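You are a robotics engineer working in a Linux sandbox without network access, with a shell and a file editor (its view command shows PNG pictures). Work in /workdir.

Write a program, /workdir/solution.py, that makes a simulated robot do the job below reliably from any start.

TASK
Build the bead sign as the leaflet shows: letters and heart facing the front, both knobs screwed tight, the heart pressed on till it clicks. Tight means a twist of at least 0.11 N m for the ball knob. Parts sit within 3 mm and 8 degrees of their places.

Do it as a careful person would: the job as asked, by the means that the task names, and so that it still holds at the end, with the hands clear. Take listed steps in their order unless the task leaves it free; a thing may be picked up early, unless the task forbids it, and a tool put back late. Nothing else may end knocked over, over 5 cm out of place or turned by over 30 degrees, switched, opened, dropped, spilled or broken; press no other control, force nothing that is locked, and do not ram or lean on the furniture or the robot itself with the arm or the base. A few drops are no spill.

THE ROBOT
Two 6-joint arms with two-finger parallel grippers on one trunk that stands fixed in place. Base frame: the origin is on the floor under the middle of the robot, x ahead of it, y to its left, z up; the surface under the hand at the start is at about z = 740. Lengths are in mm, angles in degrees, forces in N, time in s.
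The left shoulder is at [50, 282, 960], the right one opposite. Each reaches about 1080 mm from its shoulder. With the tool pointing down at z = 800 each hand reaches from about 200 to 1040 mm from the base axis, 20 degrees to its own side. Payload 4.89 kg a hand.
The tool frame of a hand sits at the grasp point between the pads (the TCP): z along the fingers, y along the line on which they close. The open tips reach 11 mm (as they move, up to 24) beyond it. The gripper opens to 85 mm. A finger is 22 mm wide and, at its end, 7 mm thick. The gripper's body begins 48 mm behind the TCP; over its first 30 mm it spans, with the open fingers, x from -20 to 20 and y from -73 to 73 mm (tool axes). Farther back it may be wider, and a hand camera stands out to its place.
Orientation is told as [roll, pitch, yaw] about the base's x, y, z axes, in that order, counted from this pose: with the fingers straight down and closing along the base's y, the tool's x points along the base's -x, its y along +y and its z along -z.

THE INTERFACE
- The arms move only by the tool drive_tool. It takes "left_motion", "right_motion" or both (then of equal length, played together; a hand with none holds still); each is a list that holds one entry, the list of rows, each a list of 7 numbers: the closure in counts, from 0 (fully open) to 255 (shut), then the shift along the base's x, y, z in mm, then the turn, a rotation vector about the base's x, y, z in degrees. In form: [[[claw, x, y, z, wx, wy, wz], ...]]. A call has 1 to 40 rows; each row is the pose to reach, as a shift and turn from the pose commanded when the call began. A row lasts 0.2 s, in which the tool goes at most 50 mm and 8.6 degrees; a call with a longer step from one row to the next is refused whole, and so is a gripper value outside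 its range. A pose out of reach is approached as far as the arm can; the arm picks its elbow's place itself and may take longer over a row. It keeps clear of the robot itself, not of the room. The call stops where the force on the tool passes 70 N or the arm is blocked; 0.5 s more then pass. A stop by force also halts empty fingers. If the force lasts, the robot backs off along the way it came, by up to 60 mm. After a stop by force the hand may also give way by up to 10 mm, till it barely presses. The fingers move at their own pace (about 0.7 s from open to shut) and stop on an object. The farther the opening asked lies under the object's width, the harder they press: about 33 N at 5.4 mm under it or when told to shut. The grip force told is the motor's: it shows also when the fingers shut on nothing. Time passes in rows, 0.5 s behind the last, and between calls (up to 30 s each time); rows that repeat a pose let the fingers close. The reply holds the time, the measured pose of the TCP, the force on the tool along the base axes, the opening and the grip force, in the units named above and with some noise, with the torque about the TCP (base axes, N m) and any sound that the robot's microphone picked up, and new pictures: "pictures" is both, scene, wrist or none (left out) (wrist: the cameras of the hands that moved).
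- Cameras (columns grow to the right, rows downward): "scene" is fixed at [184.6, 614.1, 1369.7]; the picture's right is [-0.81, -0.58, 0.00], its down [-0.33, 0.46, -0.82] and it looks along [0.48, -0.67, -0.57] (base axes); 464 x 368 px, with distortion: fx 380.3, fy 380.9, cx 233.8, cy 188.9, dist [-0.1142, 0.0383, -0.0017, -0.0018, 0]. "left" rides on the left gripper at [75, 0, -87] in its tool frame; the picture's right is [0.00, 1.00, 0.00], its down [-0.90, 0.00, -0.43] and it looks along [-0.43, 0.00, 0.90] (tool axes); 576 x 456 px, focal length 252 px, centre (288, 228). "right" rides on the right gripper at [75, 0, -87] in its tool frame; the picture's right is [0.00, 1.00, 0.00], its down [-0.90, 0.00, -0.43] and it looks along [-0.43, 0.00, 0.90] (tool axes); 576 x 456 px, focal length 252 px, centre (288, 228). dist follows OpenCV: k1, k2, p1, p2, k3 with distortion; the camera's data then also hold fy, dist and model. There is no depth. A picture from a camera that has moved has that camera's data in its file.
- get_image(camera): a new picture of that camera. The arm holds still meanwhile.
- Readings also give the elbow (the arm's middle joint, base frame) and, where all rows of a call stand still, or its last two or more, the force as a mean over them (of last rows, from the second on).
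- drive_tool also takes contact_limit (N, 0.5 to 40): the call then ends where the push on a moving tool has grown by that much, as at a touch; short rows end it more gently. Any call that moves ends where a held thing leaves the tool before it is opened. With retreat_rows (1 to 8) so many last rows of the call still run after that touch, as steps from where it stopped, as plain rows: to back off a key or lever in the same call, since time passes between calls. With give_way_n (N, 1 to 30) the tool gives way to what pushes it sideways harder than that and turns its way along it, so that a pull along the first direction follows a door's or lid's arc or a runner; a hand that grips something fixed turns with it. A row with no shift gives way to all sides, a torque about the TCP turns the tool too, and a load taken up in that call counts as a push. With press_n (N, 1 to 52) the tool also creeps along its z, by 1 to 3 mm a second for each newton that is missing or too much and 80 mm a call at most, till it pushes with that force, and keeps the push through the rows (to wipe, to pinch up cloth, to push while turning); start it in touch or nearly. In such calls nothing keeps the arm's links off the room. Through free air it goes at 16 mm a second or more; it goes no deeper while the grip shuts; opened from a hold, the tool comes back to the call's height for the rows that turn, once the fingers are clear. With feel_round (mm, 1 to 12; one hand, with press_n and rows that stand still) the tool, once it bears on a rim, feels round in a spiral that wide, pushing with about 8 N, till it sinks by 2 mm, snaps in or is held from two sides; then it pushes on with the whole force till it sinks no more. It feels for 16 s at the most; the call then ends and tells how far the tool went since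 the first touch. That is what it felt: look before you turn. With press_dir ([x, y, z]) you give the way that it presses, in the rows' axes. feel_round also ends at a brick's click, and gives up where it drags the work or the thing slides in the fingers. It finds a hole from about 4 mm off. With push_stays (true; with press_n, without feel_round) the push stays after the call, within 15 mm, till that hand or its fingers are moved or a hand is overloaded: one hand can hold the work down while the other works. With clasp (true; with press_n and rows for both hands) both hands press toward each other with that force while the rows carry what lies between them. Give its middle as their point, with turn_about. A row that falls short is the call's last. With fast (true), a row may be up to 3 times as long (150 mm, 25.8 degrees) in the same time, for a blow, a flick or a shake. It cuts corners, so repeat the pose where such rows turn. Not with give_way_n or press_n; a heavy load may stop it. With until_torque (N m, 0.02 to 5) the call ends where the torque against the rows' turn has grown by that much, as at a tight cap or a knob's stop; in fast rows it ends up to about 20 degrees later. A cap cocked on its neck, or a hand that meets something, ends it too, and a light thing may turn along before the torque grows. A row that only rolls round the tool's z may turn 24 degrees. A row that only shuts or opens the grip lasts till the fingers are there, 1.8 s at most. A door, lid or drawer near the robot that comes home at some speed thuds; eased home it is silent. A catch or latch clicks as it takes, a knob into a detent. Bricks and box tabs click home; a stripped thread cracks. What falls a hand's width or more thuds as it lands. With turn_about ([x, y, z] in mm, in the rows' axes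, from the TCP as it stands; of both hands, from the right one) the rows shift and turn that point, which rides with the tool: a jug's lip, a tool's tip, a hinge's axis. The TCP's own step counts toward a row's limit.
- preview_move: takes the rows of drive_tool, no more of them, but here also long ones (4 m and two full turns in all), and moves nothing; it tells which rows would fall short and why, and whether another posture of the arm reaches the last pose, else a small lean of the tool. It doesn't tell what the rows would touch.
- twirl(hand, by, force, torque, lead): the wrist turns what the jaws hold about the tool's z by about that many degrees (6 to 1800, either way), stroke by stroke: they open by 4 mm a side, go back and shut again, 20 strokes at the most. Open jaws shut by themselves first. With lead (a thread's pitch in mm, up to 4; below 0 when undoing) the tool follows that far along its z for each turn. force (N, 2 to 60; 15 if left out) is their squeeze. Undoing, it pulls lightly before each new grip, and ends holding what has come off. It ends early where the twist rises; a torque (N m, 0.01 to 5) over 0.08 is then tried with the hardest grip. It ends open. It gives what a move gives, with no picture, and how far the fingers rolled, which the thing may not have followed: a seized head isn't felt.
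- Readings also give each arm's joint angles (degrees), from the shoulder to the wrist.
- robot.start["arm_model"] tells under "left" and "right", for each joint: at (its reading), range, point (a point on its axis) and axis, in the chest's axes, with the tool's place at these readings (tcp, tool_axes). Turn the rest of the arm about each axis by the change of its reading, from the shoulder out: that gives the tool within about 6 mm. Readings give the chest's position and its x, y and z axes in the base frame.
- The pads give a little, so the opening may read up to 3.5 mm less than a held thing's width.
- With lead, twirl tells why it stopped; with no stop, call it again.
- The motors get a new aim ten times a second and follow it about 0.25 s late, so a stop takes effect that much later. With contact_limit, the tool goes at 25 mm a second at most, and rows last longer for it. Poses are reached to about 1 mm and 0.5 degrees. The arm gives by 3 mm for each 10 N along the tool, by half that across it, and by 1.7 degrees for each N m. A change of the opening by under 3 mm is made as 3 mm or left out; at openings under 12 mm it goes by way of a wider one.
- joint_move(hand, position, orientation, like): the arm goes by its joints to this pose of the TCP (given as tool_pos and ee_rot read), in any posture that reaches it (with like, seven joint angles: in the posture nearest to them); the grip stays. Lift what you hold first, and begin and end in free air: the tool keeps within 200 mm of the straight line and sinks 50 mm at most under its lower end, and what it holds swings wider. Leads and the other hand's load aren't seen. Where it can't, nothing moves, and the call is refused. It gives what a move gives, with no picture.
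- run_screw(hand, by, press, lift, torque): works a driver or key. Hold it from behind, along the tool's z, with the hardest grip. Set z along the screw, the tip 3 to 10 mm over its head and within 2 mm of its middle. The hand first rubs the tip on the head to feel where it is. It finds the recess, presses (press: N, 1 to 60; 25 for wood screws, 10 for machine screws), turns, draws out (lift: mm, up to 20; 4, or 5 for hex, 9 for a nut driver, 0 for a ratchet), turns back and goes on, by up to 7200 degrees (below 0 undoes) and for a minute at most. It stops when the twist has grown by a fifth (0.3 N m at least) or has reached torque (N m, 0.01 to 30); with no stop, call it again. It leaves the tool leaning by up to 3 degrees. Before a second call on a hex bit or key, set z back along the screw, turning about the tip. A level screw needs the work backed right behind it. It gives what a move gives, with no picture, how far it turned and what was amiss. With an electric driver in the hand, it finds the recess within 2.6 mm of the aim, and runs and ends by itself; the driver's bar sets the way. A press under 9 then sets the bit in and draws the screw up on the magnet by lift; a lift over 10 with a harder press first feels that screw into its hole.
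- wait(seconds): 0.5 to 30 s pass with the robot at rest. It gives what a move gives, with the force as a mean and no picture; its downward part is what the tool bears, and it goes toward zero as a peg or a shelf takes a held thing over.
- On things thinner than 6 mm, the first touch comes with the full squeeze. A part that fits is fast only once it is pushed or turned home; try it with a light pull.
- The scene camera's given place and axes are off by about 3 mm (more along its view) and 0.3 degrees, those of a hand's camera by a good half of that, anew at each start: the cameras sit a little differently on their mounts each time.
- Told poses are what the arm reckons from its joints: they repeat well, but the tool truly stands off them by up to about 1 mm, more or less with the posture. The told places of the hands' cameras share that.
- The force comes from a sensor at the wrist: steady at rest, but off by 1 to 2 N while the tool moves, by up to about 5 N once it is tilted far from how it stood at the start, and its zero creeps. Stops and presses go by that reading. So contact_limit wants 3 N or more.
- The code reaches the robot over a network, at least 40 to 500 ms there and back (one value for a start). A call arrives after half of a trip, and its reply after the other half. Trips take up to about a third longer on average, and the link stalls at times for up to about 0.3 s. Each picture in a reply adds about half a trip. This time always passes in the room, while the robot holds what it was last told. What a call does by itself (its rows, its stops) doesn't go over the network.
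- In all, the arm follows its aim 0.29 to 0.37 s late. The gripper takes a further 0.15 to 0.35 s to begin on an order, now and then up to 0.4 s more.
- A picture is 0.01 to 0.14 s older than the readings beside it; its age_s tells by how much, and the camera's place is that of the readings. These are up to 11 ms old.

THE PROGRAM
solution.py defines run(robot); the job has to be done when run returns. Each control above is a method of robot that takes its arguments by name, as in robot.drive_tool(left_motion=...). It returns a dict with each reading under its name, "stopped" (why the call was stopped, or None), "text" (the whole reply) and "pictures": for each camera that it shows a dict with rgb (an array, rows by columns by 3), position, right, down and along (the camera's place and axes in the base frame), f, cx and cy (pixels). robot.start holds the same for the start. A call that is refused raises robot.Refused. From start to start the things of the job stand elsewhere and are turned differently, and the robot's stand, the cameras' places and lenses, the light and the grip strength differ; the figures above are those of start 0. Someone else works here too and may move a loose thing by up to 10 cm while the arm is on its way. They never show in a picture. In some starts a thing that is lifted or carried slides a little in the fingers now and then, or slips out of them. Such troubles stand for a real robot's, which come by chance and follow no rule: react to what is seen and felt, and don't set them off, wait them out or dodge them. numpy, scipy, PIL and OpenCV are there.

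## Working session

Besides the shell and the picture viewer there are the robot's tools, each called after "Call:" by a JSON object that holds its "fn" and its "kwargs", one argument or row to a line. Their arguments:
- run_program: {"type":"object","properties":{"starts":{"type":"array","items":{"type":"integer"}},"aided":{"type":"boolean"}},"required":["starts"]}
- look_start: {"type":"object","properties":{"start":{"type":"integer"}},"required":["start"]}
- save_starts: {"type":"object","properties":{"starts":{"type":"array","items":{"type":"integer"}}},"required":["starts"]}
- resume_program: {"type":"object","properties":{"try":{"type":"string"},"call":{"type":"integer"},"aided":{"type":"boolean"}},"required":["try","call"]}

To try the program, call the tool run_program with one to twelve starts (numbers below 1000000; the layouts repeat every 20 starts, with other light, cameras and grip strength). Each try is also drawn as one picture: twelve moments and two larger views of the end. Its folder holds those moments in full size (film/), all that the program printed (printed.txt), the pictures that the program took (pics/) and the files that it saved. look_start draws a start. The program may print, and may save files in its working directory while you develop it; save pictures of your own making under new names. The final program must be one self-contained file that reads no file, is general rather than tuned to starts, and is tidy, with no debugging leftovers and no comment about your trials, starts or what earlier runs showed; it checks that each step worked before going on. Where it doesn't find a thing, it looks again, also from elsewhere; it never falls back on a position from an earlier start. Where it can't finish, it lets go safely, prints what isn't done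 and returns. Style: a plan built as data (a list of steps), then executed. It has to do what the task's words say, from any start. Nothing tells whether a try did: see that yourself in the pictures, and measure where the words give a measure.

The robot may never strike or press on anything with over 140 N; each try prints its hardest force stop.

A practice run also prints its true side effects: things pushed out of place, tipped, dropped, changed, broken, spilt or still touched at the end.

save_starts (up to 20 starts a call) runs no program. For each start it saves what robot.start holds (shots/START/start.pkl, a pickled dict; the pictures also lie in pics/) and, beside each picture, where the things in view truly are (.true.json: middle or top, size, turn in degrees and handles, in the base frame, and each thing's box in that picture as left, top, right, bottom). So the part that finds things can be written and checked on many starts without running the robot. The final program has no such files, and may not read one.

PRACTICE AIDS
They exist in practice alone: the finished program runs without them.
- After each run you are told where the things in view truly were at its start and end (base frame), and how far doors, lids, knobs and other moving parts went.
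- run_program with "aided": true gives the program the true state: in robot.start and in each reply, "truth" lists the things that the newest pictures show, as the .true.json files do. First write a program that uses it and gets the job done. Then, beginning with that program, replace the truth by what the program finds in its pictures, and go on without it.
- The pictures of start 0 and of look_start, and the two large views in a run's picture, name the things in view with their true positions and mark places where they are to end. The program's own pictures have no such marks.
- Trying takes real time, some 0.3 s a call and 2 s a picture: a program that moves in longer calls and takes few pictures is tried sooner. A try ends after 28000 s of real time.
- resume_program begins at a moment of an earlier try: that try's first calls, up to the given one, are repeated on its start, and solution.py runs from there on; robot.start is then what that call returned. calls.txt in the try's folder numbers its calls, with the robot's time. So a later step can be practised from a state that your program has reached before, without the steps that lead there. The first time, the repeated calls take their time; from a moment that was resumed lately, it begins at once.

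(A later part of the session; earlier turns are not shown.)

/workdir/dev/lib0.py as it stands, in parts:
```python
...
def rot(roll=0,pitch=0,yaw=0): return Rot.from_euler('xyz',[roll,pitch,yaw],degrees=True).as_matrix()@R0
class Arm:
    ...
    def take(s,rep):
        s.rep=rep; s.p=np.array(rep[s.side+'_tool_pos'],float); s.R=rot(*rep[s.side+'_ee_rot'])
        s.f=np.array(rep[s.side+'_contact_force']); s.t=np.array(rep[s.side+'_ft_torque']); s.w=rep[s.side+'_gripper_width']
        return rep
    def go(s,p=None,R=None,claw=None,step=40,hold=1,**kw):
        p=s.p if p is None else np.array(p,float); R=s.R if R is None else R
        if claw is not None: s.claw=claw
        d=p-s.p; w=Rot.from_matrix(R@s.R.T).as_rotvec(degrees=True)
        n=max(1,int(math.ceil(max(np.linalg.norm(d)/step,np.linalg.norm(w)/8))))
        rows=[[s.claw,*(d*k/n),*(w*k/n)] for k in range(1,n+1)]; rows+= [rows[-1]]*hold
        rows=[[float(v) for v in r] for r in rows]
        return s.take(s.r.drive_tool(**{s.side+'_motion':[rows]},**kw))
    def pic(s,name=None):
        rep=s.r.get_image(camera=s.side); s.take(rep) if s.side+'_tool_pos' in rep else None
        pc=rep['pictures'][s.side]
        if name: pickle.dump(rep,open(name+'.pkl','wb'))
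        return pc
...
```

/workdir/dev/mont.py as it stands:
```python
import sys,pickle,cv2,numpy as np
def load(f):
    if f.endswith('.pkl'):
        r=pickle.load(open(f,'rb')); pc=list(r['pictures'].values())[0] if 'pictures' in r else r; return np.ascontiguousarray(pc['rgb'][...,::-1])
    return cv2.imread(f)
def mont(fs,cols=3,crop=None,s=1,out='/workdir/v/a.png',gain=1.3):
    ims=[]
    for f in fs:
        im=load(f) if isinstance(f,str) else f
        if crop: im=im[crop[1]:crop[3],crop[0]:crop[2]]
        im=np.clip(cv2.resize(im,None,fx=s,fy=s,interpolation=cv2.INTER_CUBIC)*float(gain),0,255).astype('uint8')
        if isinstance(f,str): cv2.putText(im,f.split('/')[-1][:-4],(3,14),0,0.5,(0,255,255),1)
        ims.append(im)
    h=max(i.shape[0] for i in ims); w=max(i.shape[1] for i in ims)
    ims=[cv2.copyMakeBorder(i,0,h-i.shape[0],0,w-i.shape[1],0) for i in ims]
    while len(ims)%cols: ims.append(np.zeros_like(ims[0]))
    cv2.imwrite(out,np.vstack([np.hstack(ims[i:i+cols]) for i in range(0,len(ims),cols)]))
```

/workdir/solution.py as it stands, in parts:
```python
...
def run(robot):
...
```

```bash
cd /workdir
cat > dev/fit0.py <<'E'
import sys; sys.path.insert(0,'/workdir/dev')
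from lib0 import *
from scipy.optimize import least_squares
np.set_printoptions(precision=2,suppress=True,linewidth=170)
a=np.radians(25.5); M0=np.array([[0,1,0],[-np.cos(a),0,-np.sin(a)],[-np.sin(a),0,np.cos(a)]]).T
def rv(v): return Rot.from_rotvec(v,degrees=True).as_matrix()
def project(C,o,f,P):
    q=(P-o)@C; return np.stack([287.5+f*q[:,0]/q[:,2],227.5+f*q[:,1]/q[:,2]],1)
def measure(img,uv,n,r):
    s=np.arange(-r-1.5,r+1.6,0.5); t=np.stack([-n[:,1],n[:,0]],1)
    prof=0
    for k in (-1,0,1):
        P=(uv+k*t)[:,None]+s[None,:,None]*n[:,None]
        prof=prof+cv2.remap(img,P[...,0].astype('f4'),P[...,1].astype('f4'),cv2.INTER_CUBIC,borderMode=cv2.BORDER_REPLICATE)/3
    g=np.linalg.norm(prof[:,4:]-prof[:,:-4],axis=2); ss=s[2:-2]
    sc=g*np.exp(-0.5*(ss/(r*0.9))**2); i=sc[:,1:-1].argmax(1)+1; k=np.arange(len(i))
    for _ in range(2):
        i=np.clip(i+(g[k,i+1]>g[k,i])-(g[k,i-1]>g[k,i])*1,1,g.shape[1]-2)
    a,b,c=g[k,i-1],g[k,i],g[k,i+1]
    return ss[i]+0.5*np.clip(0.5*(a-c)/np.minimum(a-2*b+c,-1e-6),-1,1),b
def basepts(x,o):
    R=rv([0,0,x[2]]); t=np.array([x[0],x[1],740+x[3]]); L,W=150+x[4],45+x[4]
    P=[];T=[]
    for s in (-1,1):
        for u in np.linspace(-145,145,40): P.append([u,s*W,34]);T.append([1,0,0])
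        for u in np.linspace(-40,40,20): P.append([s*L,u,34]);T.append([0,1,0])
    P=np.array(P)@R.T+t; T=np.array(T)@R.T
    Q=[];
    for u in (-32.5,32.5,-97.5,97.5):
        c=R@[u,0,0]+t; d=o-c; d[2]=0; d/=np.linalg.norm(d); n=np.array([-d[1],d[0],0])
        for s in (-1,1):
            for z in np.linspace(45,125,12): Q.append(c+s*(3+x[5])*n+[0,0,z])
    return np.vstack([P,Q]),np.vstack([T,np.tile([0,0,1.],(len(Q),1))])
def fit(run,side,mode,idx=range(5),free_f=False,show=False):
    reps=[pickle.load(open(f'{run}/{side}_c{i}.pkl','rb')) for i in idx]
    tb=[t for t in pickle.load(open(f'{run}/truth.pkl','rb')) if t['name']=='sign base'][0]
    V=[]
    for r in reps:
        pc=r['pictures'][side]; C=np.array([pc['right'],pc['down'],pc['along']]).T; R=C@M0.T
        p=np.array(r[side+'_tool_pos']) if mode=='tcp' else np.array(pc['position'])-R@[75,0,-86.6]
        V.append((pc['rgb'].astype('f4'),R,p))
    x=np.zeros(13); x[:3]=tb['centre'][0],tb['centre'][1],tb['yaw']; x0=x.copy()
    def cam(v,x): return v[1]@rv(x[9:12])@M0, v[2]+v[1]@(np.array([75,0,-86.6])+x[6:9]), 252.3+x[12]
    for r in (8,5,3,2):
        obs=[]
        for v in V:
            C,o,f=cam(v,x); P,T=basepts(x,o); uv=project(C,o,f,P); t=project(C,o,f,P+T*.1)-uv; t/=np.linalg.norm(t,axis=1)[:,None]
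            n=np.stack([t[:,1],-t[:,0]],1); d,g=measure(v[0],uv,n,r)
            ok=(g>10)&(uv[:,0]>5)&(uv[:,0]<570)&(uv[:,1]>5)&((uv[:,1]<258)|((abs(uv[:,0]-288)<75)&(uv[:,1]<385)))
            obs.append((ok,uv+n*d[:,None],n,o))
        def res(x):
            out=[]
            for v,(ok,m,n,o0) in zip(V,obs):
                C,o,f=cam(v,x); P,T=basepts(x,o0); out.append(((project(C,o,f,P)-m)*n).sum(1)[ok])
            out.append([x[12]*(0.01 if free_f else 100),x[3]*.01,x[4]*3,x[5]*3]); out.append(x[6:9]*.1); out.append(x[9:12])
            return np.concatenate(out)
        x=least_squares(res,x,loss='cauchy',f_scale=r/8).x
    e=res(x)
    print(run[-8:],side,mode,'mad %.3f'%np.median(abs(e)),len(e),x-x0)
if __name__=='__main__':
  for s in (2,3,7,11,13,17):
    for side in ('left','right'):
        for mode in ('tcp','cam'): fit(f'/workdir/runs/005_start{s}',side,mode,free_f=True)
E
python3 dev/fit0.py; python3 -c "
import sys; sys.path.insert(0,'dev')
from mont import *
mont([f'runs/005_start{s}/{a}.pkl' for s in (3,7) for a in ('left_s0','left_s1','right_s0','right_s1','left_c0','left_c1')],4,s=0.85,gain=1)"
```

```text
5_start2 left tcp mad 0.235 1010 [ 0.11  0.36  0.28  4.9  -0.25  0.15 -0.55  1.45 -3.85  0.1   0.22  0.12  1.1 ]
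5_start2 left cam mad 0.252 1010 [-0.32  0.31  0.37  3.31 -0.28  0.14 -0.73  1.29 -1.44  0.06  0.2   0.05  0.01]
5_start2 right tcp mad 0.265 996 [-0.07 -0.1   1.01  1.54 -0.8   0.01 -4.32 -1.35  9.17 -0.19  0.17 -0.8  -5.86]
5_start2 right cam mad 0.250 997 [ 0.17  0.51  0.18  0.71 -0.49  0.02 -2.5  -0.23  6.94 -0.16  0.04  0.05 -3.47]
5_start3 left tcp mad 0.271 1016 [-0.18 -0.17  0.01  2.64 -0.35  0.12 -1.72  1.73  4.15 -0.37  0.02 -0.08 -2.41]
5_start3 left cam mad 0.288 1017 [ 0.22  0.17 -0.28  1.09 -0.42  0.11 -1.72  2.51  5.11 -0.28  0.05  0.22 -2.06]
5_start3 right tcp mad 0.297 1029 [-0.94  0.01 -0.16  2.47 -0.85 -0.08 -4.86  1.04  4.39 -0.01  0.45  0.11 -7.47]
5_start3 right cam mad 0.281 1029 [-0.41 -0.22 -0.18  1.81 -0.8  -0.04 -4.65  1.22  4.91  0.01  0.42  0.14 -7.32]
5_start7 left tcp mad 0.246 1035 [ 0.36  0.27  0.39  2.3  -0.03  0.01 -3.83  0.44  1.02 -0.11  0.1  -0.1  -1.89]
5_start7 left cam mad 0.268 1035 [ 0.73  0.43  0.26  1.78 -0.07 -0.03 -5.16  0.8   2.15 -0.08  0.18  0.02 -2.43]
5_start7 right tcp mad 0.305 1004 [ 0.15 -0.12  0.32  3.36 -0.64 -0.05 -3.25  0.21  6.93 -0.1   0.17 -0.2  -6.86]
5_start7 right cam mad 0.310 1005 [ 0.36 -0.76  0.38  1.9  -0.66 -0.06 -3.28 -0.04  8.13 -0.11  0.2  -0.27 -6.6 ]
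_start11 left tcp mad 0.269 1047 [ 0.37  0.79  0.23  2.87 -0.45  0.06 -2.81  0.08  2.33  0.13  0.1   0.12 -2.86]
_start11 left cam mad 0.248 1047 [-0.61  0.92  0.24  2.21 -0.44  0.05 -3.15 -0.36  2.18  0.08  0.12  0.1  -2.94]
_start11 right tcp mad 0.279 1029 [-0.06 -0.76 -0.32  3.6  -0.64 -0.01 -0.49  2.4   1.91 -0.    0.19  0.97 -4.33]
_start11 right cam mad 0.279 1031 [-0.65 -0.14 -0.32  2.95 -0.63 -0.03 -0.57  2.35  1.86  0.05  0.19  0.97 -4.01]
_start13 left tcp mad 0.232 1022 [-0.76 -0.28 -0.09  3.98 -0.18  0.06 -3.4   2.08 -1.51  0.08  0.31  0.07  0.14]
_start13 left cam mad 0.258 1023 [-0.32  0.25 -0.05  2.87 -0.18  0.05 -3.76  1.82  0.03  0.07  0.31  0.03 -0.54]
_start13 right tcp mad 0.250 997 [-0.08 -0.1   0.44  3.02 -0.43  0.06 -2.91 -2.3   1.42 -0.12  0.11 -0.06 -2.49]
_start13 right cam mad 0.287 994 [ 0.22  0.2   0.4   2.48 -0.69  0.01 -4.72 -2.02  4.09 -0.09  0.3  -0.02 -4.36]
_start17 left tcp mad 0.282 1050 [-0.44 -0.13 -0.05  2.95 -0.61 -0.02 -1.95 -0.08 -0.47  0.01  0.23 -0.14 -0.87]
_start17 left cam mad 0.296 1050 [-0.32 -0.7  -0.18  2.57 -0.58 -0.06 -2.41 -0.04  0.14 -0.02  0.24 -0.03 -1.52]
_start17 right tcp mad 0.280 1026 [-0.24 -0.69 -0.41  4.81 -0.76 -0.04 -2.41  1.83 -0.2  -0.09  0.22  0.31 -2.14]
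_start17 right cam mad 0.279 1025 [-0.26 -1.29 -0.39  3.49 -0.72 -0.03 -2.07  1.95  0.73 -0.08  0.18  0.3  -1.64]
```

View /workdir/v/a.png

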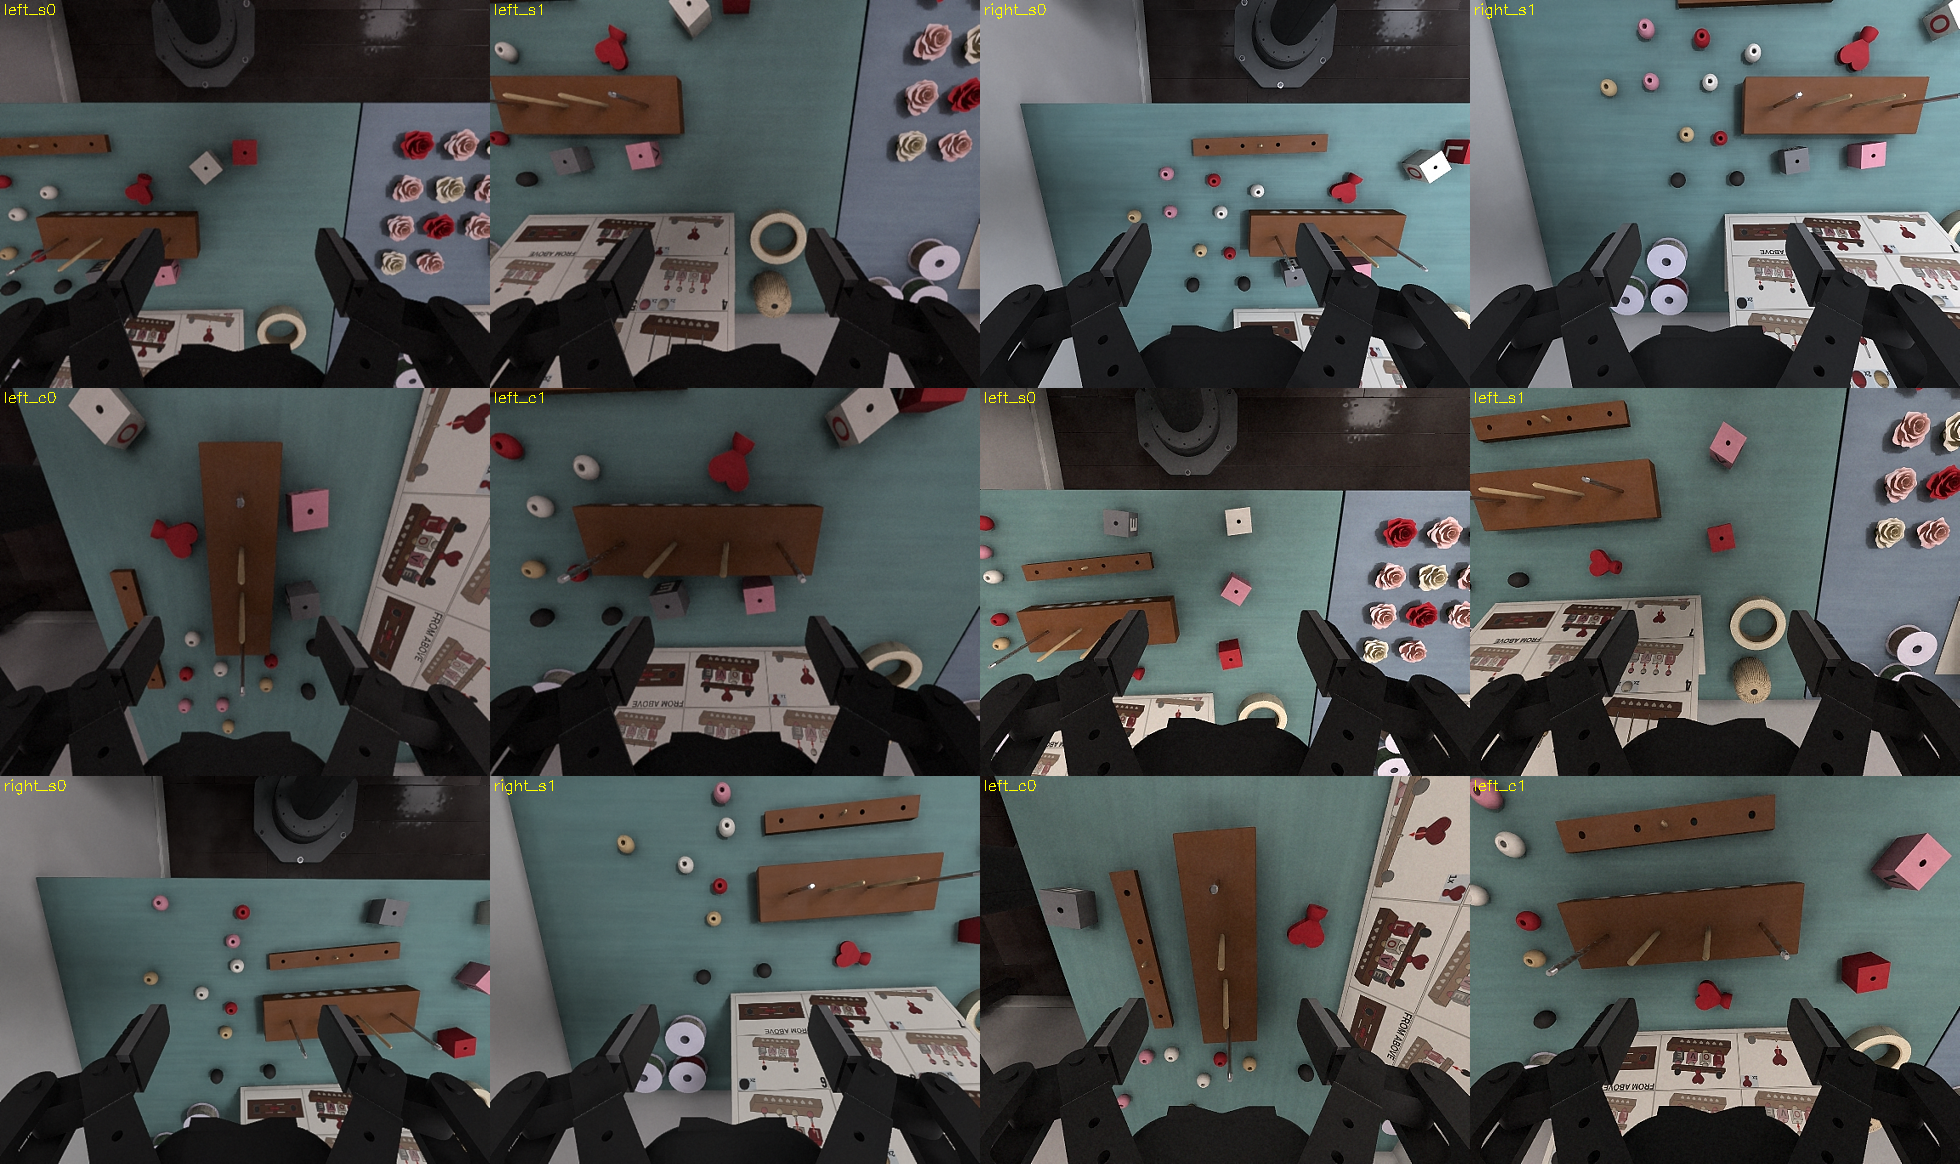

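```bash
cd /workdir; python3 - <<'E'
s=open('dev/fit0.py').read()
a=s.index('def basepts'); b=s.index('def fit(')
s=s[:a]+'''def basepts(x,o,x0=None):
    R=rv([0,0,x[2]]); t=np.array([x[0],x[1],740+x[3]]); L,W=150+x[4],45+x[4]; H=34+x[13]
    x0=x if x0 is None else x0
    c=rv([0,0,x0[2]]).T@(o-[x0[0],x0[1],0])
    P=[];T=[]
    for s in (-1,1):
        for u in np.linspace(-145,145,40): P.append([u,s*W,0 if s*c[1]>45 else H]);T.append([1,0,0])
        for u in np.linspace(-40,40,20): P.append([s*L,u,0 if s*c[0]>150 else H]);T.append([0,1,0])
    P=np.array(P)@R.T+t; T=np.array(T)@R.T
    Q=[];
    for u in (-32.5,32.5,-97.5,97.5):
        c=R@[u,0,0]+t; d=o-c; d[2]=0; d/=np.linalg.norm(d); n=np.array([-d[1],d[0],0])
        for s in (-1,1):
            for z in np.linspace(45,125,12): Q.append(c+s*(3+x[5])*n+[0,0,z])
    return np.vstack([P,Q]),np.vstack([T,np.tile([0,0,1.],(len(Q),1))])
'''+s[b:]
s=s.replace('np.zeros(13)','np.zeros(14)').replace('basepts(x,o0)','basepts(x,o0,xs)').replace('        obs=[]\n','        obs=[]; xs=x.copy()\n').replace('free_f=True','free_f=False')
s=s.replace("    e=res(x)\n","""    e=res(x)
    if show:
        from mont import mont
        ims=[]
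        for v,(ok,m,n,o0) in zip(V,obs):
            C,o,f=cam(v,x); P,T=basepts(x,o0,xs); uv=project(C,o,f,P); d=((m-uv)*n).sum(1)
            im=cv2.resize(v[0][:,:,::-1].astype('u1'),None,fx=1.5,fy=1.5)
            for a,nn,dd in zip(uv[ok],n[ok],d[ok]): cv2.line(im,tuple((a*1.5).astype(int)),tuple((a*1.5+nn*dd*25).astype(int)),(0,255,255))
            ims.append(im[:560])
        mont(ims[:4],2)
""")
s+="  fit('/workdir/runs/005_start7','left','tcp',show=True)\n"
open('dev/fit0.py','w').write(s)
E
python3 dev/fit0.py
```

```text
5_start2 left tcp mad 0.234 1018 [-0.04  0.22  0.16  4.78 -0.31  0.16 -0.71  1.49 -1.18  0.08  0.21  0.23 -0.   -1.47]
5_start2 left cam mad 0.237 1015 [-0.41  0.16  0.25  3.14 -0.32  0.14 -0.42  1.45  0.27  0.07  0.17  0.16 -0.   -1.46]
5_start2 right tcp mad 0.222 1001 [ 0.46 -0.31  0.28  3.76 -0.16 -0.03 -3.55  0.3   3.94  0.01  0.47 -0.04 -0.   -4.13]
5_start2 right cam mad 0.204 999 [-0.19 -0.05  0.71  2.33 -0.18 -0.03 -3.59 -0.15  4.77  0.04  0.48 -0.48 -0.   -3.2 ]
5_start3 left tcp mad 0.249 1018 [-0.87 -0.09 -1.03  3.55 -0.24  0.1  -1.16  3.31  3.6  -0.3   0.08  0.97 -0.   -2.71]
5_start3 left cam mad 0.257 1017 [ 0.07  0.11 -0.51  2.25 -0.23  0.12 -1.12  2.93  3.95 -0.26  0.09  0.48 -0.   -2.34]
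5_start3 right tcp mad 0.283 1030 [-0.93  0.01  0.02  3.56  0.06 -0.05 -3.5   0.9  -2.85  0.03  0.85 -0.05 -0.   -3.32]
5_start3 right cam mad 0.282 1029 [-0.3  -0.17 -0.09  2.73 -0.02 -0.04 -3.24  1.17 -2.46  0.04  0.78  0.07 -0.   -2.61]
5_start7 left tcp mad 0.234 1036 [ 0.06  0.29  0.02  3.57 -0.05  0.03 -3.19  0.91  2.33 -0.09  0.13  0.27 -0.   -4.27]
5_start7 left cam mad 0.229 1036 [ 0.52  0.05 -0.05  2.94 -0.06  0.02 -3.47  1.2   2.73 -0.06  0.1   0.35 -0.   -4.45]
5_start7 right tcp mad 0.240 1009 [ 0.07 -0.18  0.49  4.41 -0.04 -0.06 -2.2   0.37  0.44 -0.01  0.56 -0.34 -0.   -2.79]
5_start7 right cam mad 0.250 1008 [ 0.31 -0.82  0.59  3.03 -0.02 -0.06 -2.03  0.02  2.09 -0.03  0.52 -0.43 -0.   -3.02]
_start11 left tcp mad 0.237 1046 [-0.03  0.8  -0.39  3.68 -0.42  0.07 -2.08  0.79  1.03  0.12  0.19  0.74 -0.   -2.26]
_start11 left cam mad 0.252 1046 [-0.88  0.94 -0.17  3.   -0.43  0.05 -2.47  0.14  0.58  0.07  0.23  0.52 -0.   -1.98]
_start11 right tcp mad 0.272 1032 [ 0.12 -0.74 -0.48  5.04 -0.42 -0.06 -0.26  2.51 -3.25 -0.02  0.52  1.12 -0.   -1.53]
_start11 right cam mad 0.273 1034 [-0.36 -0.14 -0.6   3.65 -0.52 -0.07 -0.42  2.62 -2.97  0.03  0.51  1.23 -0.   -0.58]
_start13 left tcp mad 0.268 1016 [ -0.88  -0.49  -0.14  14.71  -0.19   0.04  -3.22   2.08  -0.14   0.07   0.32   0.09  -0.   -12.08]
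_start13 left cam mad 0.270 1017 [ -0.38   0.02  -0.02  13.61  -0.17   0.06  -3.32   1.82   0.89   0.08   0.32  -0.02  -0.   -12.23]
_start13 right tcp mad 0.214 999 [ 0.32 -0.37 -0.22  4.83 -0.13 -0.   -2.93 -1.1   2.62 -0.04  0.26  0.6  -0.   -5.91]
_start13 right cam mad 0.206 999 [ 0.62 -0.07 -0.16  4.94 -0.17 -0.03 -3.25 -1.12  2.74 -0.04  0.29  0.55 -0.   -5.84]
_start17 left tcp mad 0.251 1055 [-1.15 -0.14 -1.1   2.34 -0.56 -0.01 -1.9   1.03  1.15 -0.05  0.3   0.88 -0.   -1.89]
_start17 left cam mad 0.276 1054 [-0.18 -0.7  -0.02  2.87 -0.64 -0.07 -2.18 -0.41 -0.2  -0.05  0.33 -0.2  -0.   -1.2 ]
_start17 right tcp mad 0.258 923 [ -0.91  -0.79   0.85  39.82  -0.34  -0.06  -2.42   0.31   1.59  -0.1    0.43  -0.91  -0.   -40.07]
_start17 right cam mad 0.249 1029 [-0.15 -1.4  -0.17  4.65 -0.28 -0.05 -2.48  1.79 -0.71 -0.08  0.4   0.11 -0.   -2.39]
5_start7 left tcp mad 0.234 1036 [ 0.06  0.29  0.02  3.57 -0.05  0.03 -3.19  0.91  2.33 -0.09  0.13  0.27 -0.   -4.27]
```

View /workdir/v/a.png

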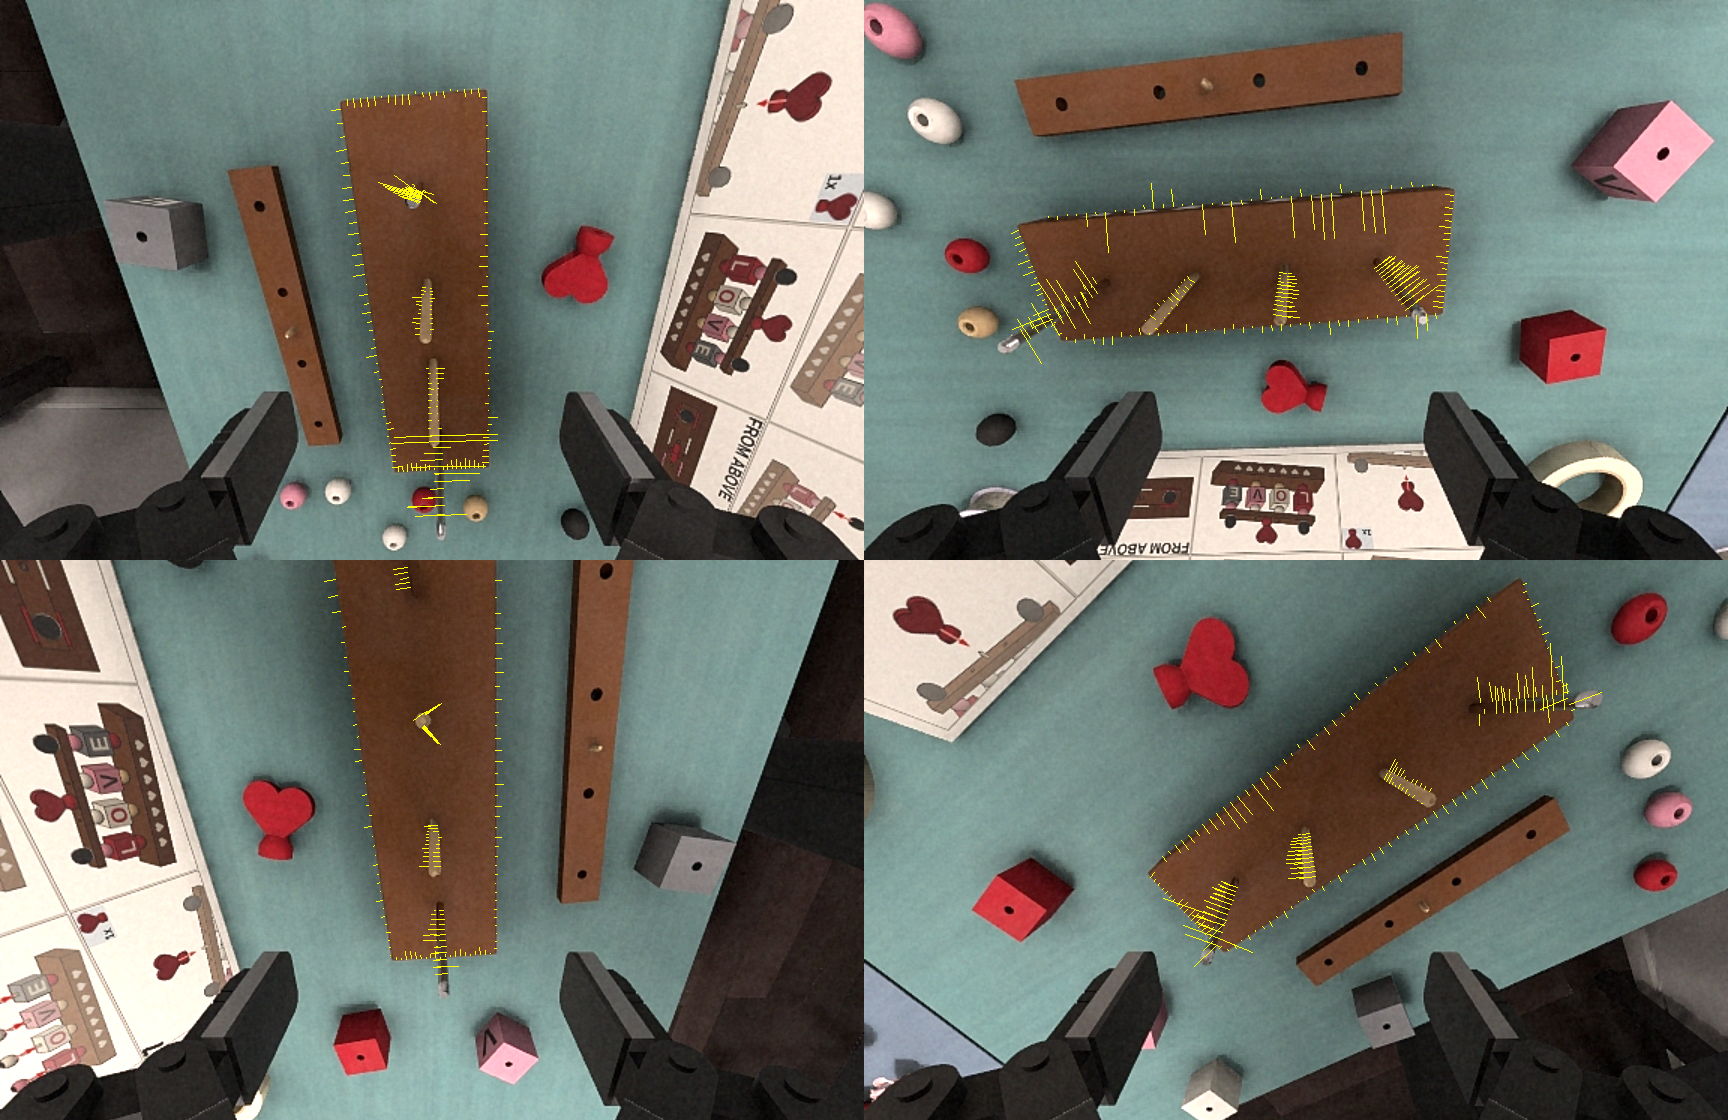

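```bash
cd /workdir; cat > dev/fit1.py <<'E'
from fit0 import *
def box(x,dims,o,x0,z0=740):
    R=rv([0,0,x[2]]); L,W,H=dims; c=rv([0,0,x0[2]]).T@(o-[x0[0],x0[1],0]); P=[];T=[]
    for s in (-1,1):
        for ax,(A,B) in enumerate(((L,W),(W,L))):
            n=int(round(A/40))*10+5 if False else (30 if (ax==0 and L>100) else 8)
            vis=s*c[1-ax]>B
            for u in np.linspace(-.85,.85,n)*A:
                p=[u,s*B,0 if vis else H]; t=[1,0,0]
                if ax: p=[p[1],p[0],p[2]]; t=[0,1,0]
                P.append(p);T.append(t if not (0<s*c[1-ax]-round(B)<45) else [np.nan]*3)
    return np.array(P)@R.T+[x[0],x[1],z0],np.array(T)@R.T
def circ(c,r,n=12):
    a=np.arange(n)*2*np.pi/n; u=np.stack([np.cos(a),np.sin(a),0*a],1); return c+r*u,np.stack([-u[:,1],u[:,0],0*a],1)
names='bL bW bH rL rW rH h1 h2 hr kW kH khr r1 rr f k1 z bias'.split()
d0=np.array([150,45,34,123,16,14,32.5,97.5,4,21,42,3.5,32.5,3,252.3,0,740,0])
def fit(run,side,mode,fixed=()):
    reps=[pickle.load(open(f'{run}/{side}_{i}.pkl','rb')) for i in 'c0 c1 c2 c3 c4'.split()]
    tr=pickle.load(open(f'{run}/truth.pkl','rb'))
    objs=[t for t in tr if t['name']=='sign base']+[t for t in tr if t['name']=='top rail']+[t for t in tr if t['name'] in('red letter block','pink letter block')]
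    V=[]
    for r in reps:
        pc=r['pictures'][side]; C=np.array([pc['right'],pc['down'],pc['along']]).T; R=C@M0.T
        p=np.array(r[side+'_tool_pos']) if mode=='tcp' else np.array(pc['position'])-R@[75,0,-86.6]
        V.append((pc['rgb'].astype('f4'),R,p))
    x=np.r_[np.zeros(6),d0,np.ravel([[*t['centre'][:2],t['yaw']] for t in objs])]; x0=x.copy(); N=6+len(d0)
    def cam(v,x): return v[1]@rv(x[3:6])@M0, v[2]+v[1]@(np.array([75,0,-86.6])+x[0:3])
    def pts(x,o,xs):
        d=dict(zip(names,x[6:N])); X=x[N:].reshape(-1,3); Xs=xs[N:].reshape(-1,3); z=d['z']; out=[]
        out.append(box(X[0],(d['bL'],d['bW'],d['bH']),o,Xs[0],z)); out.append(box(X[1],(d['rL'],d['rW'],d['rH']),o,Xs[1],z))
        for u in (-d['h2'],-d['h1'],d['h1'],d['h2']): out.append(circ(rv([0,0,X[1,2]])@[u,0,d['rH']]+[X[1,0],X[1,1],z],d['hr']))
        for k in (2,3):
            out.append(box(X[k],(d['kW'],d['kW'],d['kH']),o,Xs[k],z)); out.append(circ(np.array([X[k,0],X[k,1],z+d['kH']]),d['khr']))
        for u in (-d['r1'],d['r1']):
            c=rv([0,0,X[0,2]])@[u,0,0]+[X[0,0],X[0,1],z]; e=o-c; e[2]=0; e/=np.linalg.norm(e); n=np.array([-e[1],e[0],0])
            for s in (-1,1): out.append((c+s*d['rr']*n+np.outer(np.linspace(45,125,12),[0,0,1]),np.tile([0,0,1.],(12,1))))
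        return np.vstack([a for a,b in out]),np.vstack([b for a,b in out])
    def pr(C,o,x,P):
        q=(P-o)@C; q=q[:,:2]/q[:,2:]; return [287.5,227.5]+x[20]*q*(1+x[21]*(q**2).sum(1))[:,None]
    w=np.r_[[.1]*3,[1]*3,[1000 if n in fixed else (.02 if n not in('k1',) else 1) for n in names],[.01]*12]
    for r in (8,5,3,2,2):
        obs=[]; xs=x.copy()
        for v in V:
            C,o=cam(v,x); P,T=pts(x,o,xs); bad=np.isnan(T[:,0]); T[bad]=1; uv=pr(C,o,x,P); t=pr(C,o,x,P+T*.1)-uv; t/=np.linalg.norm(t,axis=1)[:,None]
            n=np.stack([t[:,1],-t[:,0]],1); d,g=measure(v[0],uv,n,r)
            ok=~bad&(g>10)&(uv[:,0]>5)&(uv[:,0]<570)&(uv[:,1]>5)&((uv[:,1]<258)|((abs(uv[:,0]-288)<75)&(uv[:,1]<385)))
            obs.append((ok,uv+n*d[:,None],n,o))
        def res(x):
            out=[]
            for v,(ok,m,n,o0) in zip(V,obs):
                C,o=cam(v,x); P,T=pts(x,o0,xs); out.append(((pr(C,o,x,P)-m)*n).sum(1)[ok])
            out.append((x-x0)*w*(5 if r>3 else 1)); return np.concatenate(out)
        for it in range(3):
            e=res(x); J=np.stack([(res(x+np.eye(len(x))[i]*1e-4)-e)/1e-4 for i in range(len(x))],1); W=1/(1+(e/(r/6))**2); W[-len(x):]=1
            x=x-np.linalg.solve(J.T@(J*W[:,None]),J.T@(W*e))
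    e=res(x)
    print(run[-3:],side[0],mode,'%.3f'%np.median(abs(e)),x[:6],x[6:20],x[20].round(1),x[21].round(4),x[22].round(1))
print(names)
for s in (2,3,7,11,17):
    for side in ('left','right'):
        for mode in ('tcp','cam'): fit(f'/workdir/runs/005_start{s}',side,mode,fixed=('bias','kH','bW'))
E
cd dev; time python3 fit1.py
```

```text
['bL', 'bW', 'bH', 'rL', 'rW', 'rH', 'h1', 'h2', 'hr', 'kW', 'kH', 'khr', 'r1', 'rr', 'f', 'k1', 'z', 'bias']
rt2 l tcp 0.113 [ 1.21  1.44 -2.82  0.12 -0.03  0.04] [151.02  45.    35.45 125.72  15.78  12.95  33.19  99.75   3.11  20.96  42.     3.26  33.22   3.26] 251.7 -0.0006 742.0
rt2 l cam 0.109 [ 1.11  1.65 -0.91  0.12 -0.03  0.13] [150.8   45.    35.06 125.6   15.85  12.61  33.16  99.62   3.11  20.9   42.     3.31  33.18   3.25] 251.6 -0.0004 740.7
rt2 r tcp 0.123 [ 0.04  0.23 -0.67 -0.03 -0.04  0.04] [150.03  45.    34.62 124.46  15.89  12.77  32.97  98.8    3.52  21.51  42.     3.5   33.05   3.11] 253.2 0.002 742.0
rt2 r cam 0.116 [-0.54  0.28  0.69 -0.03  0.03  0.05] [149.96  45.    34.68 124.51  15.97  12.53  32.99  98.86   3.54  21.46  42.     3.5   33.08   3.12] 252.9 0.0027 741.0
rt3 l tcp 0.159 [ 0.93  2.67 -0.56 -0.22 -0.22  0.08] [150.75  45.    36.46 125.77  15.9   13.51  33.35  99.91   3.47  21.03  42.     3.05  33.3    3.17] 252.0 -0.0024 741.3
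rt3 l cam 0.149 [ 1.03  2.42  0.01 -0.24 -0.18 -0.03] [150.82  45.    36.55 125.75  15.81  13.71  33.38  99.98   3.47  21.04  42.     3.05  33.32   3.18] 252.6 -0.0022 739.6
rt3 r tcp 0.141 [ 0.45  1.8  -7.07  0.06  0.13  0.46] [151.48  45.    37.29 127.17  16.28  13.48  33.72 100.91   3.69  21.2   42.     3.41  33.55   3.17] 250.6 -0.0043 741.0
rt3 r cam 0.141 [ 0.58  1.76 -6.35  0.05  0.12  0.42] [151.44  45.    37.1  126.87  16.16  13.58  33.6  100.63   3.69  21.14  42.     3.41  33.48   3.19] 251.0 -0.004 740.3
rt7 l tcp 0.101 [-1.78  0.67 -1.35 -0.06 -0.07 -0.05] [149.97  45.    36.09 124.91  15.93  13.3   33.02  99.     3.77  20.67  42.     3.3   33.02   3.07] 252.7 0.0011 740.4
rt7 l cam 0.107 [-2.04  0.64 -1.46 -0.07 -0.07 -0.08] [150.05  45.    36.15 124.91  15.89  13.46  33.02  98.97   3.77  20.68  42.     3.3   33.1    3.08] 252.8 0.0017 739.7
rt7 r tcp 0.106 [ 1.09  0.55 -0.85 -0.07 -0.06  0.01] [149.75  45.    35.48 124.68  15.9   12.91  32.96  98.85   3.66  20.22  42.     3.1   33.02   3.12] 252.4 0.0013 742.0
rt7 r cam 0.114 [ 0.88  0.33  0.52 -0.09 -0.02  0.01] [149.69  45.    35.31 124.6   15.92  12.82  32.94  98.79   3.67  20.16  42.     3.1   33.01   3.1 ] 252.4 0.002 740.7
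t11 l tcp 0.119 [ 0.8  -0.58 -3.67  0.07 -0.1  -0.14] [150.65  45.    35.33 125.13  15.94  12.61  33.2   99.38   3.38  20.5   42.     3.03  33.26   3.24] 253.1 0.0017 741.3
t11 l cam 0.123 [ 0.55 -0.79 -3.95  0.08 -0.08 -0.17] [150.63  45.    35.19 125.05  15.94  12.57  33.2   99.35   3.38  20.42  42.     3.02  33.25   3.23] 253.3 0.0021 740.8
t11 r tcp 0.148 [ 2.31  1.09 -3.73 -0.16  0.06  0.42] [150.73  45.    35.94 126.02  16.05  12.55  33.35  99.87   3.4   20.74  42.     3.5   33.17   3.16] 250.6 -0.0032 741.6
t11 r cam 0.164 [ 1.78  1.   -3.43 -0.13  0.12  0.44] [150.69  45.    36.1  126.    16.02  12.63  33.35  99.85   3.4   20.79  42.     3.5   33.15   3.14] 250.4 -0.0023 740.8
t17 l tcp 0.115 [ 2.05 -0.03 -6.79 -0.02 -0.01  0.02] [151.28  45.    36.05 125.41  15.82  13.54  33.14  99.42   3.39  20.43  42.     2.96  33.46   3.16] 254.1 0.0032 740.4
t17 l cam 0.108 [ 1.69 -0.1  -6.25 -0.02 -0.02 -0.06] [151.22  45.    35.97 125.15  15.77  13.59  33.07  99.22   3.37  20.4   42.     2.97  33.49   3.15] 253.6 0.0041 740.2
t17 r tcp 0.126 [ 0.09  2.3  -5.51 -0.03  0.05  0.37] [151.    45.    35.9  125.48  15.95  13.3   33.25  99.57   3.49  20.32  42.     3.37  33.27   3.1 ] 251.9 0.0004 743.3
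t17 r cam 0.127 [ 0.29  2.47 -4.35 -0.03  0.02  0.41] [151.02  45.    35.85 125.54  15.94  13.3   33.25  99.59   3.49  20.35  42.     3.37  33.26   3.11] 252.2 0.0001 742.1
real	1m15.890s
user	1m43.387s
sys	0m0.207s
```

```bash
cd /workdir
cat dev/lib0.py > solution.py; cat >> solution.py <<'E'
np.set_printoptions(precision=2,suppress=True,linewidth=170)
def run(robot):
    L=Arm(robot,'left'); A=L
    def raw(rows,**k): return A.take(robot.drive_tool(left_motion=[[[A.claw,*map(float,r),0,0,0] for r in rows]],**k))
    A.go([660,300,900],rot(0,0,30)); print(A.p,A.rep['left_ee_rot'])
    for k in range(3): A.go([660,300,900],rot(0,0,30)); print('again',A.p,A.rep['left_ee_rot'])
    A.take(robot.wait(seconds=1)); print('wait',A.p,A.rep['left_ee_rot'])
    for d in ([.3,0,0],[.3,0,0],[.3,0,0],[-.3,0,0],[-.3,0,0],[0,.3,0],[0,.3,0],[0,-.3,0],[0,-.3,0],[0,0,-10],[0,0,-10],[0,0,-30],[0,0,30],[0,0,10],[0,0,0],[0,0,0]):
        p=A.p; raw([d,d]); print(d,A.p-p,A.rep['left_ee_rot'])
    for c in (0,50,100,130,170,200,255):
        A.go([660,300,775],claw=c,hold=4); A.pic(f'claw{c}'); f0=A.f
        raw([[0,0,-k] for k in range(1,30)],contact_limit=3); print(c,A.w,A.p,A.f-f0,A.rep['stopped'])
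    print(A.rep['text'])
    A.go([660,300,900],claw=0)
E
```

```text
(no output)
```

Call:
{"fn": "run_program", "kwargs": {
  "starts": [0]
}}

```text
start 0: the program ran to its end; ended at 68 s after 43 calls; force stops 0; side effects: none; picture: runs/006_start0/film.png
truly, at the start (base frame, mm): sign base middle [659.0, -60.0, 814.0], turned -90.0 degrees; red sign bead middle [572.0, -257.0, 751.0], turned -72.0 degrees; beige sign bead middle [644.0, -390.0, 751.0], turned -125.0 degrees; beige sign bead middle [766.0, -271.0, 751.0], turned -108.0 degrees; red sign bead middle [568.0, -182.0, 751.0], turned -107.0 degrees; pink sign bead middle [488.0, -371.0, 751.0], turned -81.0 degrees; white sign bead middle [645.0, -248.0, 751.0], turned -95.0 degrees; white sign bead middle [683.0, -332.0, 751.0], turned -73.0 degrees; pink sign bead middle [575.0, -316.0, 751.0], turned -127.0 degrees; red letter block middle [512.0, 55.0, 761.0], turned 169.0 degrees; white letter block middle [782.0, -72.0, 761.0], turned 121.0 degrees; pink letter block middle [528.0, 236.0, 761.0], turned 140.0 degrees; grey letter block middle [831.0, 256.0, 761.0], turned -133.0 degrees; top rail middle [517.0, -175.0, 754.0], turned 88.0 degrees; ball knob middle [771.0, -192.0, 754.0], turned -107.0 degrees; ball knob middle [803.0, -330.0, 754.0], turned -159.0 degrees
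truly, at the end (base frame, mm): sign base middle [659.0, -60.0, 814.0], turned -90.0 degrees; red sign bead middle [572.0, -257.0, 751.0], turned -72.0 degrees; beige sign bead middle [644.0, -390.0, 751.0], turned -125.0 degrees; beige sign bead middle [766.0, -271.0, 751.0], turned -108.0 degrees; red sign bead middle [568.0, -182.0, 751.0], turned -107.0 degrees; pink sign bead middle [488.0, -371.0, 751.0], turned -81.0 degrees; white sign bead middle [645.0, -248.0, 751.0], turned -95.0 degrees; white sign bead middle [683.0, -332.0, 751.0], turned -73.0 degrees; pink sign bead middle [575.0, -316.0, 751.0], turned -127.0 degrees; red letter block middle [512.0, 55.0, 761.0], turned 169.0 degrees; white letter block middle [782.0, -72.0, 761.0], turned 121.0 degrees; pink letter block middle [528.0, 236.0, 761.0], turned 140.0 degrees; grey letter block middle [831.0, 256.0, 761.0], turned -133.0 degrees; top rail middle [517.0, -175.0, 754.0], turned 88.0 degrees; ball knob middle [771.0, -192.0, 754.0], turned -107.0 degrees; ball knob middle [803.0, -330.0, 754.0], turned -159.0 degrees
, 30.0]
[0, 0, 10] [-0.1  0.2 10.4] [0.0, -0.1, 30.0]
[0, 0, 0] [-0.1 -0.1  0. ] [0.1, -0.1, 30.0]
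[0, 0, 0] [0. 0. 0.] [0.1, -0.1, 30.0]
0 85.0 [659.9 299.8 750.9] [-0.2  0.2  0.5] stopped in row 27 (left hand): the force on the tool changed by as much as was asked; the commanded pose now lies on the row's line, as far along as the tool got
50 68.2 [660.  299.9 756.7] [ 0.1 -0.2  0.8] stopped in row 21 (left hand): the force on the tool changed by as much as was asked; the commanded pose now lies on the row's line, as far along as the tool got
100 51.1 [660.1 300.6 760.8] [-0.2 -0.3  1.1] stopped in row 16 (left hand): the force on the tool changed by as much as was asked; the commanded pose now lies on the row's line, as far along as the tool got
130 41.3 [659.5 300.  762.5] [0.8 0.3 1. ] stopped in row 15 (left hand): the force on the tool changed by as much as was asked; the commanded pose now lies on the row's line, as far along as the tool got
170 28.5 [660.3 300.  763.6] [-0.5 -0.2  1. ] stopped in row 14 (left hand): the force on the tool changed by as much as was asked; the commanded pose now lies on the row's line, as far along as the tool got
200 18.3 [660.4 300.  764.1] [0.1 0.2 0.6] stopped in row 13 (left hand): the force on the tool changed by as much as was asked; the commanded pose now lies on the row's line, as far along as the tool got
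255 0.0 [660.2 299.7 764.3] [-0.4  0.7  0.8] stopped in row 13 (left hand): the force on the tool changed by as much as was asked; the commanded pose now lies on the row's line, as far along as the tool got
clock: 66.3
left_tool_pos: [660.2, 299.7, 764.3]
left_ee_rot: [0.0, 0.0, 30.0]
left_contact_force: [-0.5, 0.0, 0.2]
left_ft_torque: [0.01, -0.05, 0.0]
left_gripper_width: 0.0
left_grasp_force: 23.8
left_joint angles: [-1.3, 35.3, 0.0, 104.8, 140.1, 90.0, 28.7]
left_elbow: [306.1, 419.1, 1307.0]
right_tool_pos: [515.1, -311.4, 1003.9]
right_ee_rot: [0.0, -0.1, 0.0]
right_contact_force: [0.2, 0.1, 0.1]
right_ft_torque: [-0.01, 0.04, 0.01]
right_gripper_width: 85.0
right_grasp_force: 0.0
right_joint angles: [-3.2, -2.6, 0.0, 113.3, 110.9, 90.0, -3.2]
right_elbow: [41.1, -411.9, 1385.0]
left joints allow a turn about the tool's z of: [200.0, -140.0]
chest position: [-0.1, -0.1, 960.1]
chest axes: [[1.0, 0.0, 0.0], [0.0, 1.0, 0.0], [0.0, 0.0, 1.0]]
stopped in row 13 (left hand): the force on the tool changed by as much as was asked; the commanded pose now lies on the row's line, as far along as the tool got
```

```bash
cd /workdir; head -22 runs/006_start0/printed.txt; python3 -c "
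import sys; sys.path.insert(0,'dev')
from mont import *
mont([f'runs/006_start0/claw{s}.pkl' for s in (0,50,100,130,170,255)],3,(0,156,576,456),gain=1.5)"
```

```text
[660.  299.9 900.1] [0.0, -0.2, 30.0]
again [660.  299.9 900. ] [-0.1, 0.3, 30.0]
again [659.9 299.8 900.1] [0.0, -0.2, 30.0]
again [659.9 299.8 900.1] [0.0, -0.2, 30.0]
wait [659.9 299.8 900.1] [0.0, -0.2, 30.0]
[0.3, 0, 0] [ 0.7  0.8 -0.1] [0.0, -0.2, 30.0]
[0.3, 0, 0] [0.  0.  0.1] [0.0, -0.2, 30.0]
[0.3, 0, 0] [0. 0. 0.] [0.0, -0.2, 30.0]
[-0.3, 0, 0] [0. 0. 0.] [0.0, -0.2, 30.0]
[-0.3, 0, 0] [0. 0. 0.] [0.0, -0.2, 30.0]
[0, 0.3, 0] [0. 0. 0.] [0.0, -0.2, 30.0]
[0, 0.3, 0] [0. 0. 0.] [0.0, -0.2, 30.0]
[0, -0.3, 0] [0. 0. 0.] [0.0, -0.2, 30.0]
[0, -0.3, 0] [0. 0. 0.] [0.0, -0.2, 30.0]
[0, 0, -10] [  0.1  -0.3 -10. ] [0.0, -0.2, 30.0]
[0, 0, -10] [  0.    0.2 -10.5] [0.0, -0.2, 30.0]
[0, 0, -30] [  0.3  -0.2 -30.3] [0.1, -0.1, 30.0]
[0, 0, 30] [-0.1 -0.1 30. ] [0.0, -0.1, 30.0]
[0, 0, 10] [-0.1  0.2 10.4] [0.0, -0.1, 30.0]
[0, 0, 0] [-0.1 -0.1  0. ] [0.1, -0.1, 30.0]
[0, 0, 0] [0. 0. 0.] [0.1, -0.1, 30.0]
0 85.0 [659.9 299.8 750.9] [-0.2  0.2  0.5] stopped in row 27 (left hand): the force on the tool changed by as much as was asked; the commanded pose now lies on the row's line, as far along as the tool got
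```

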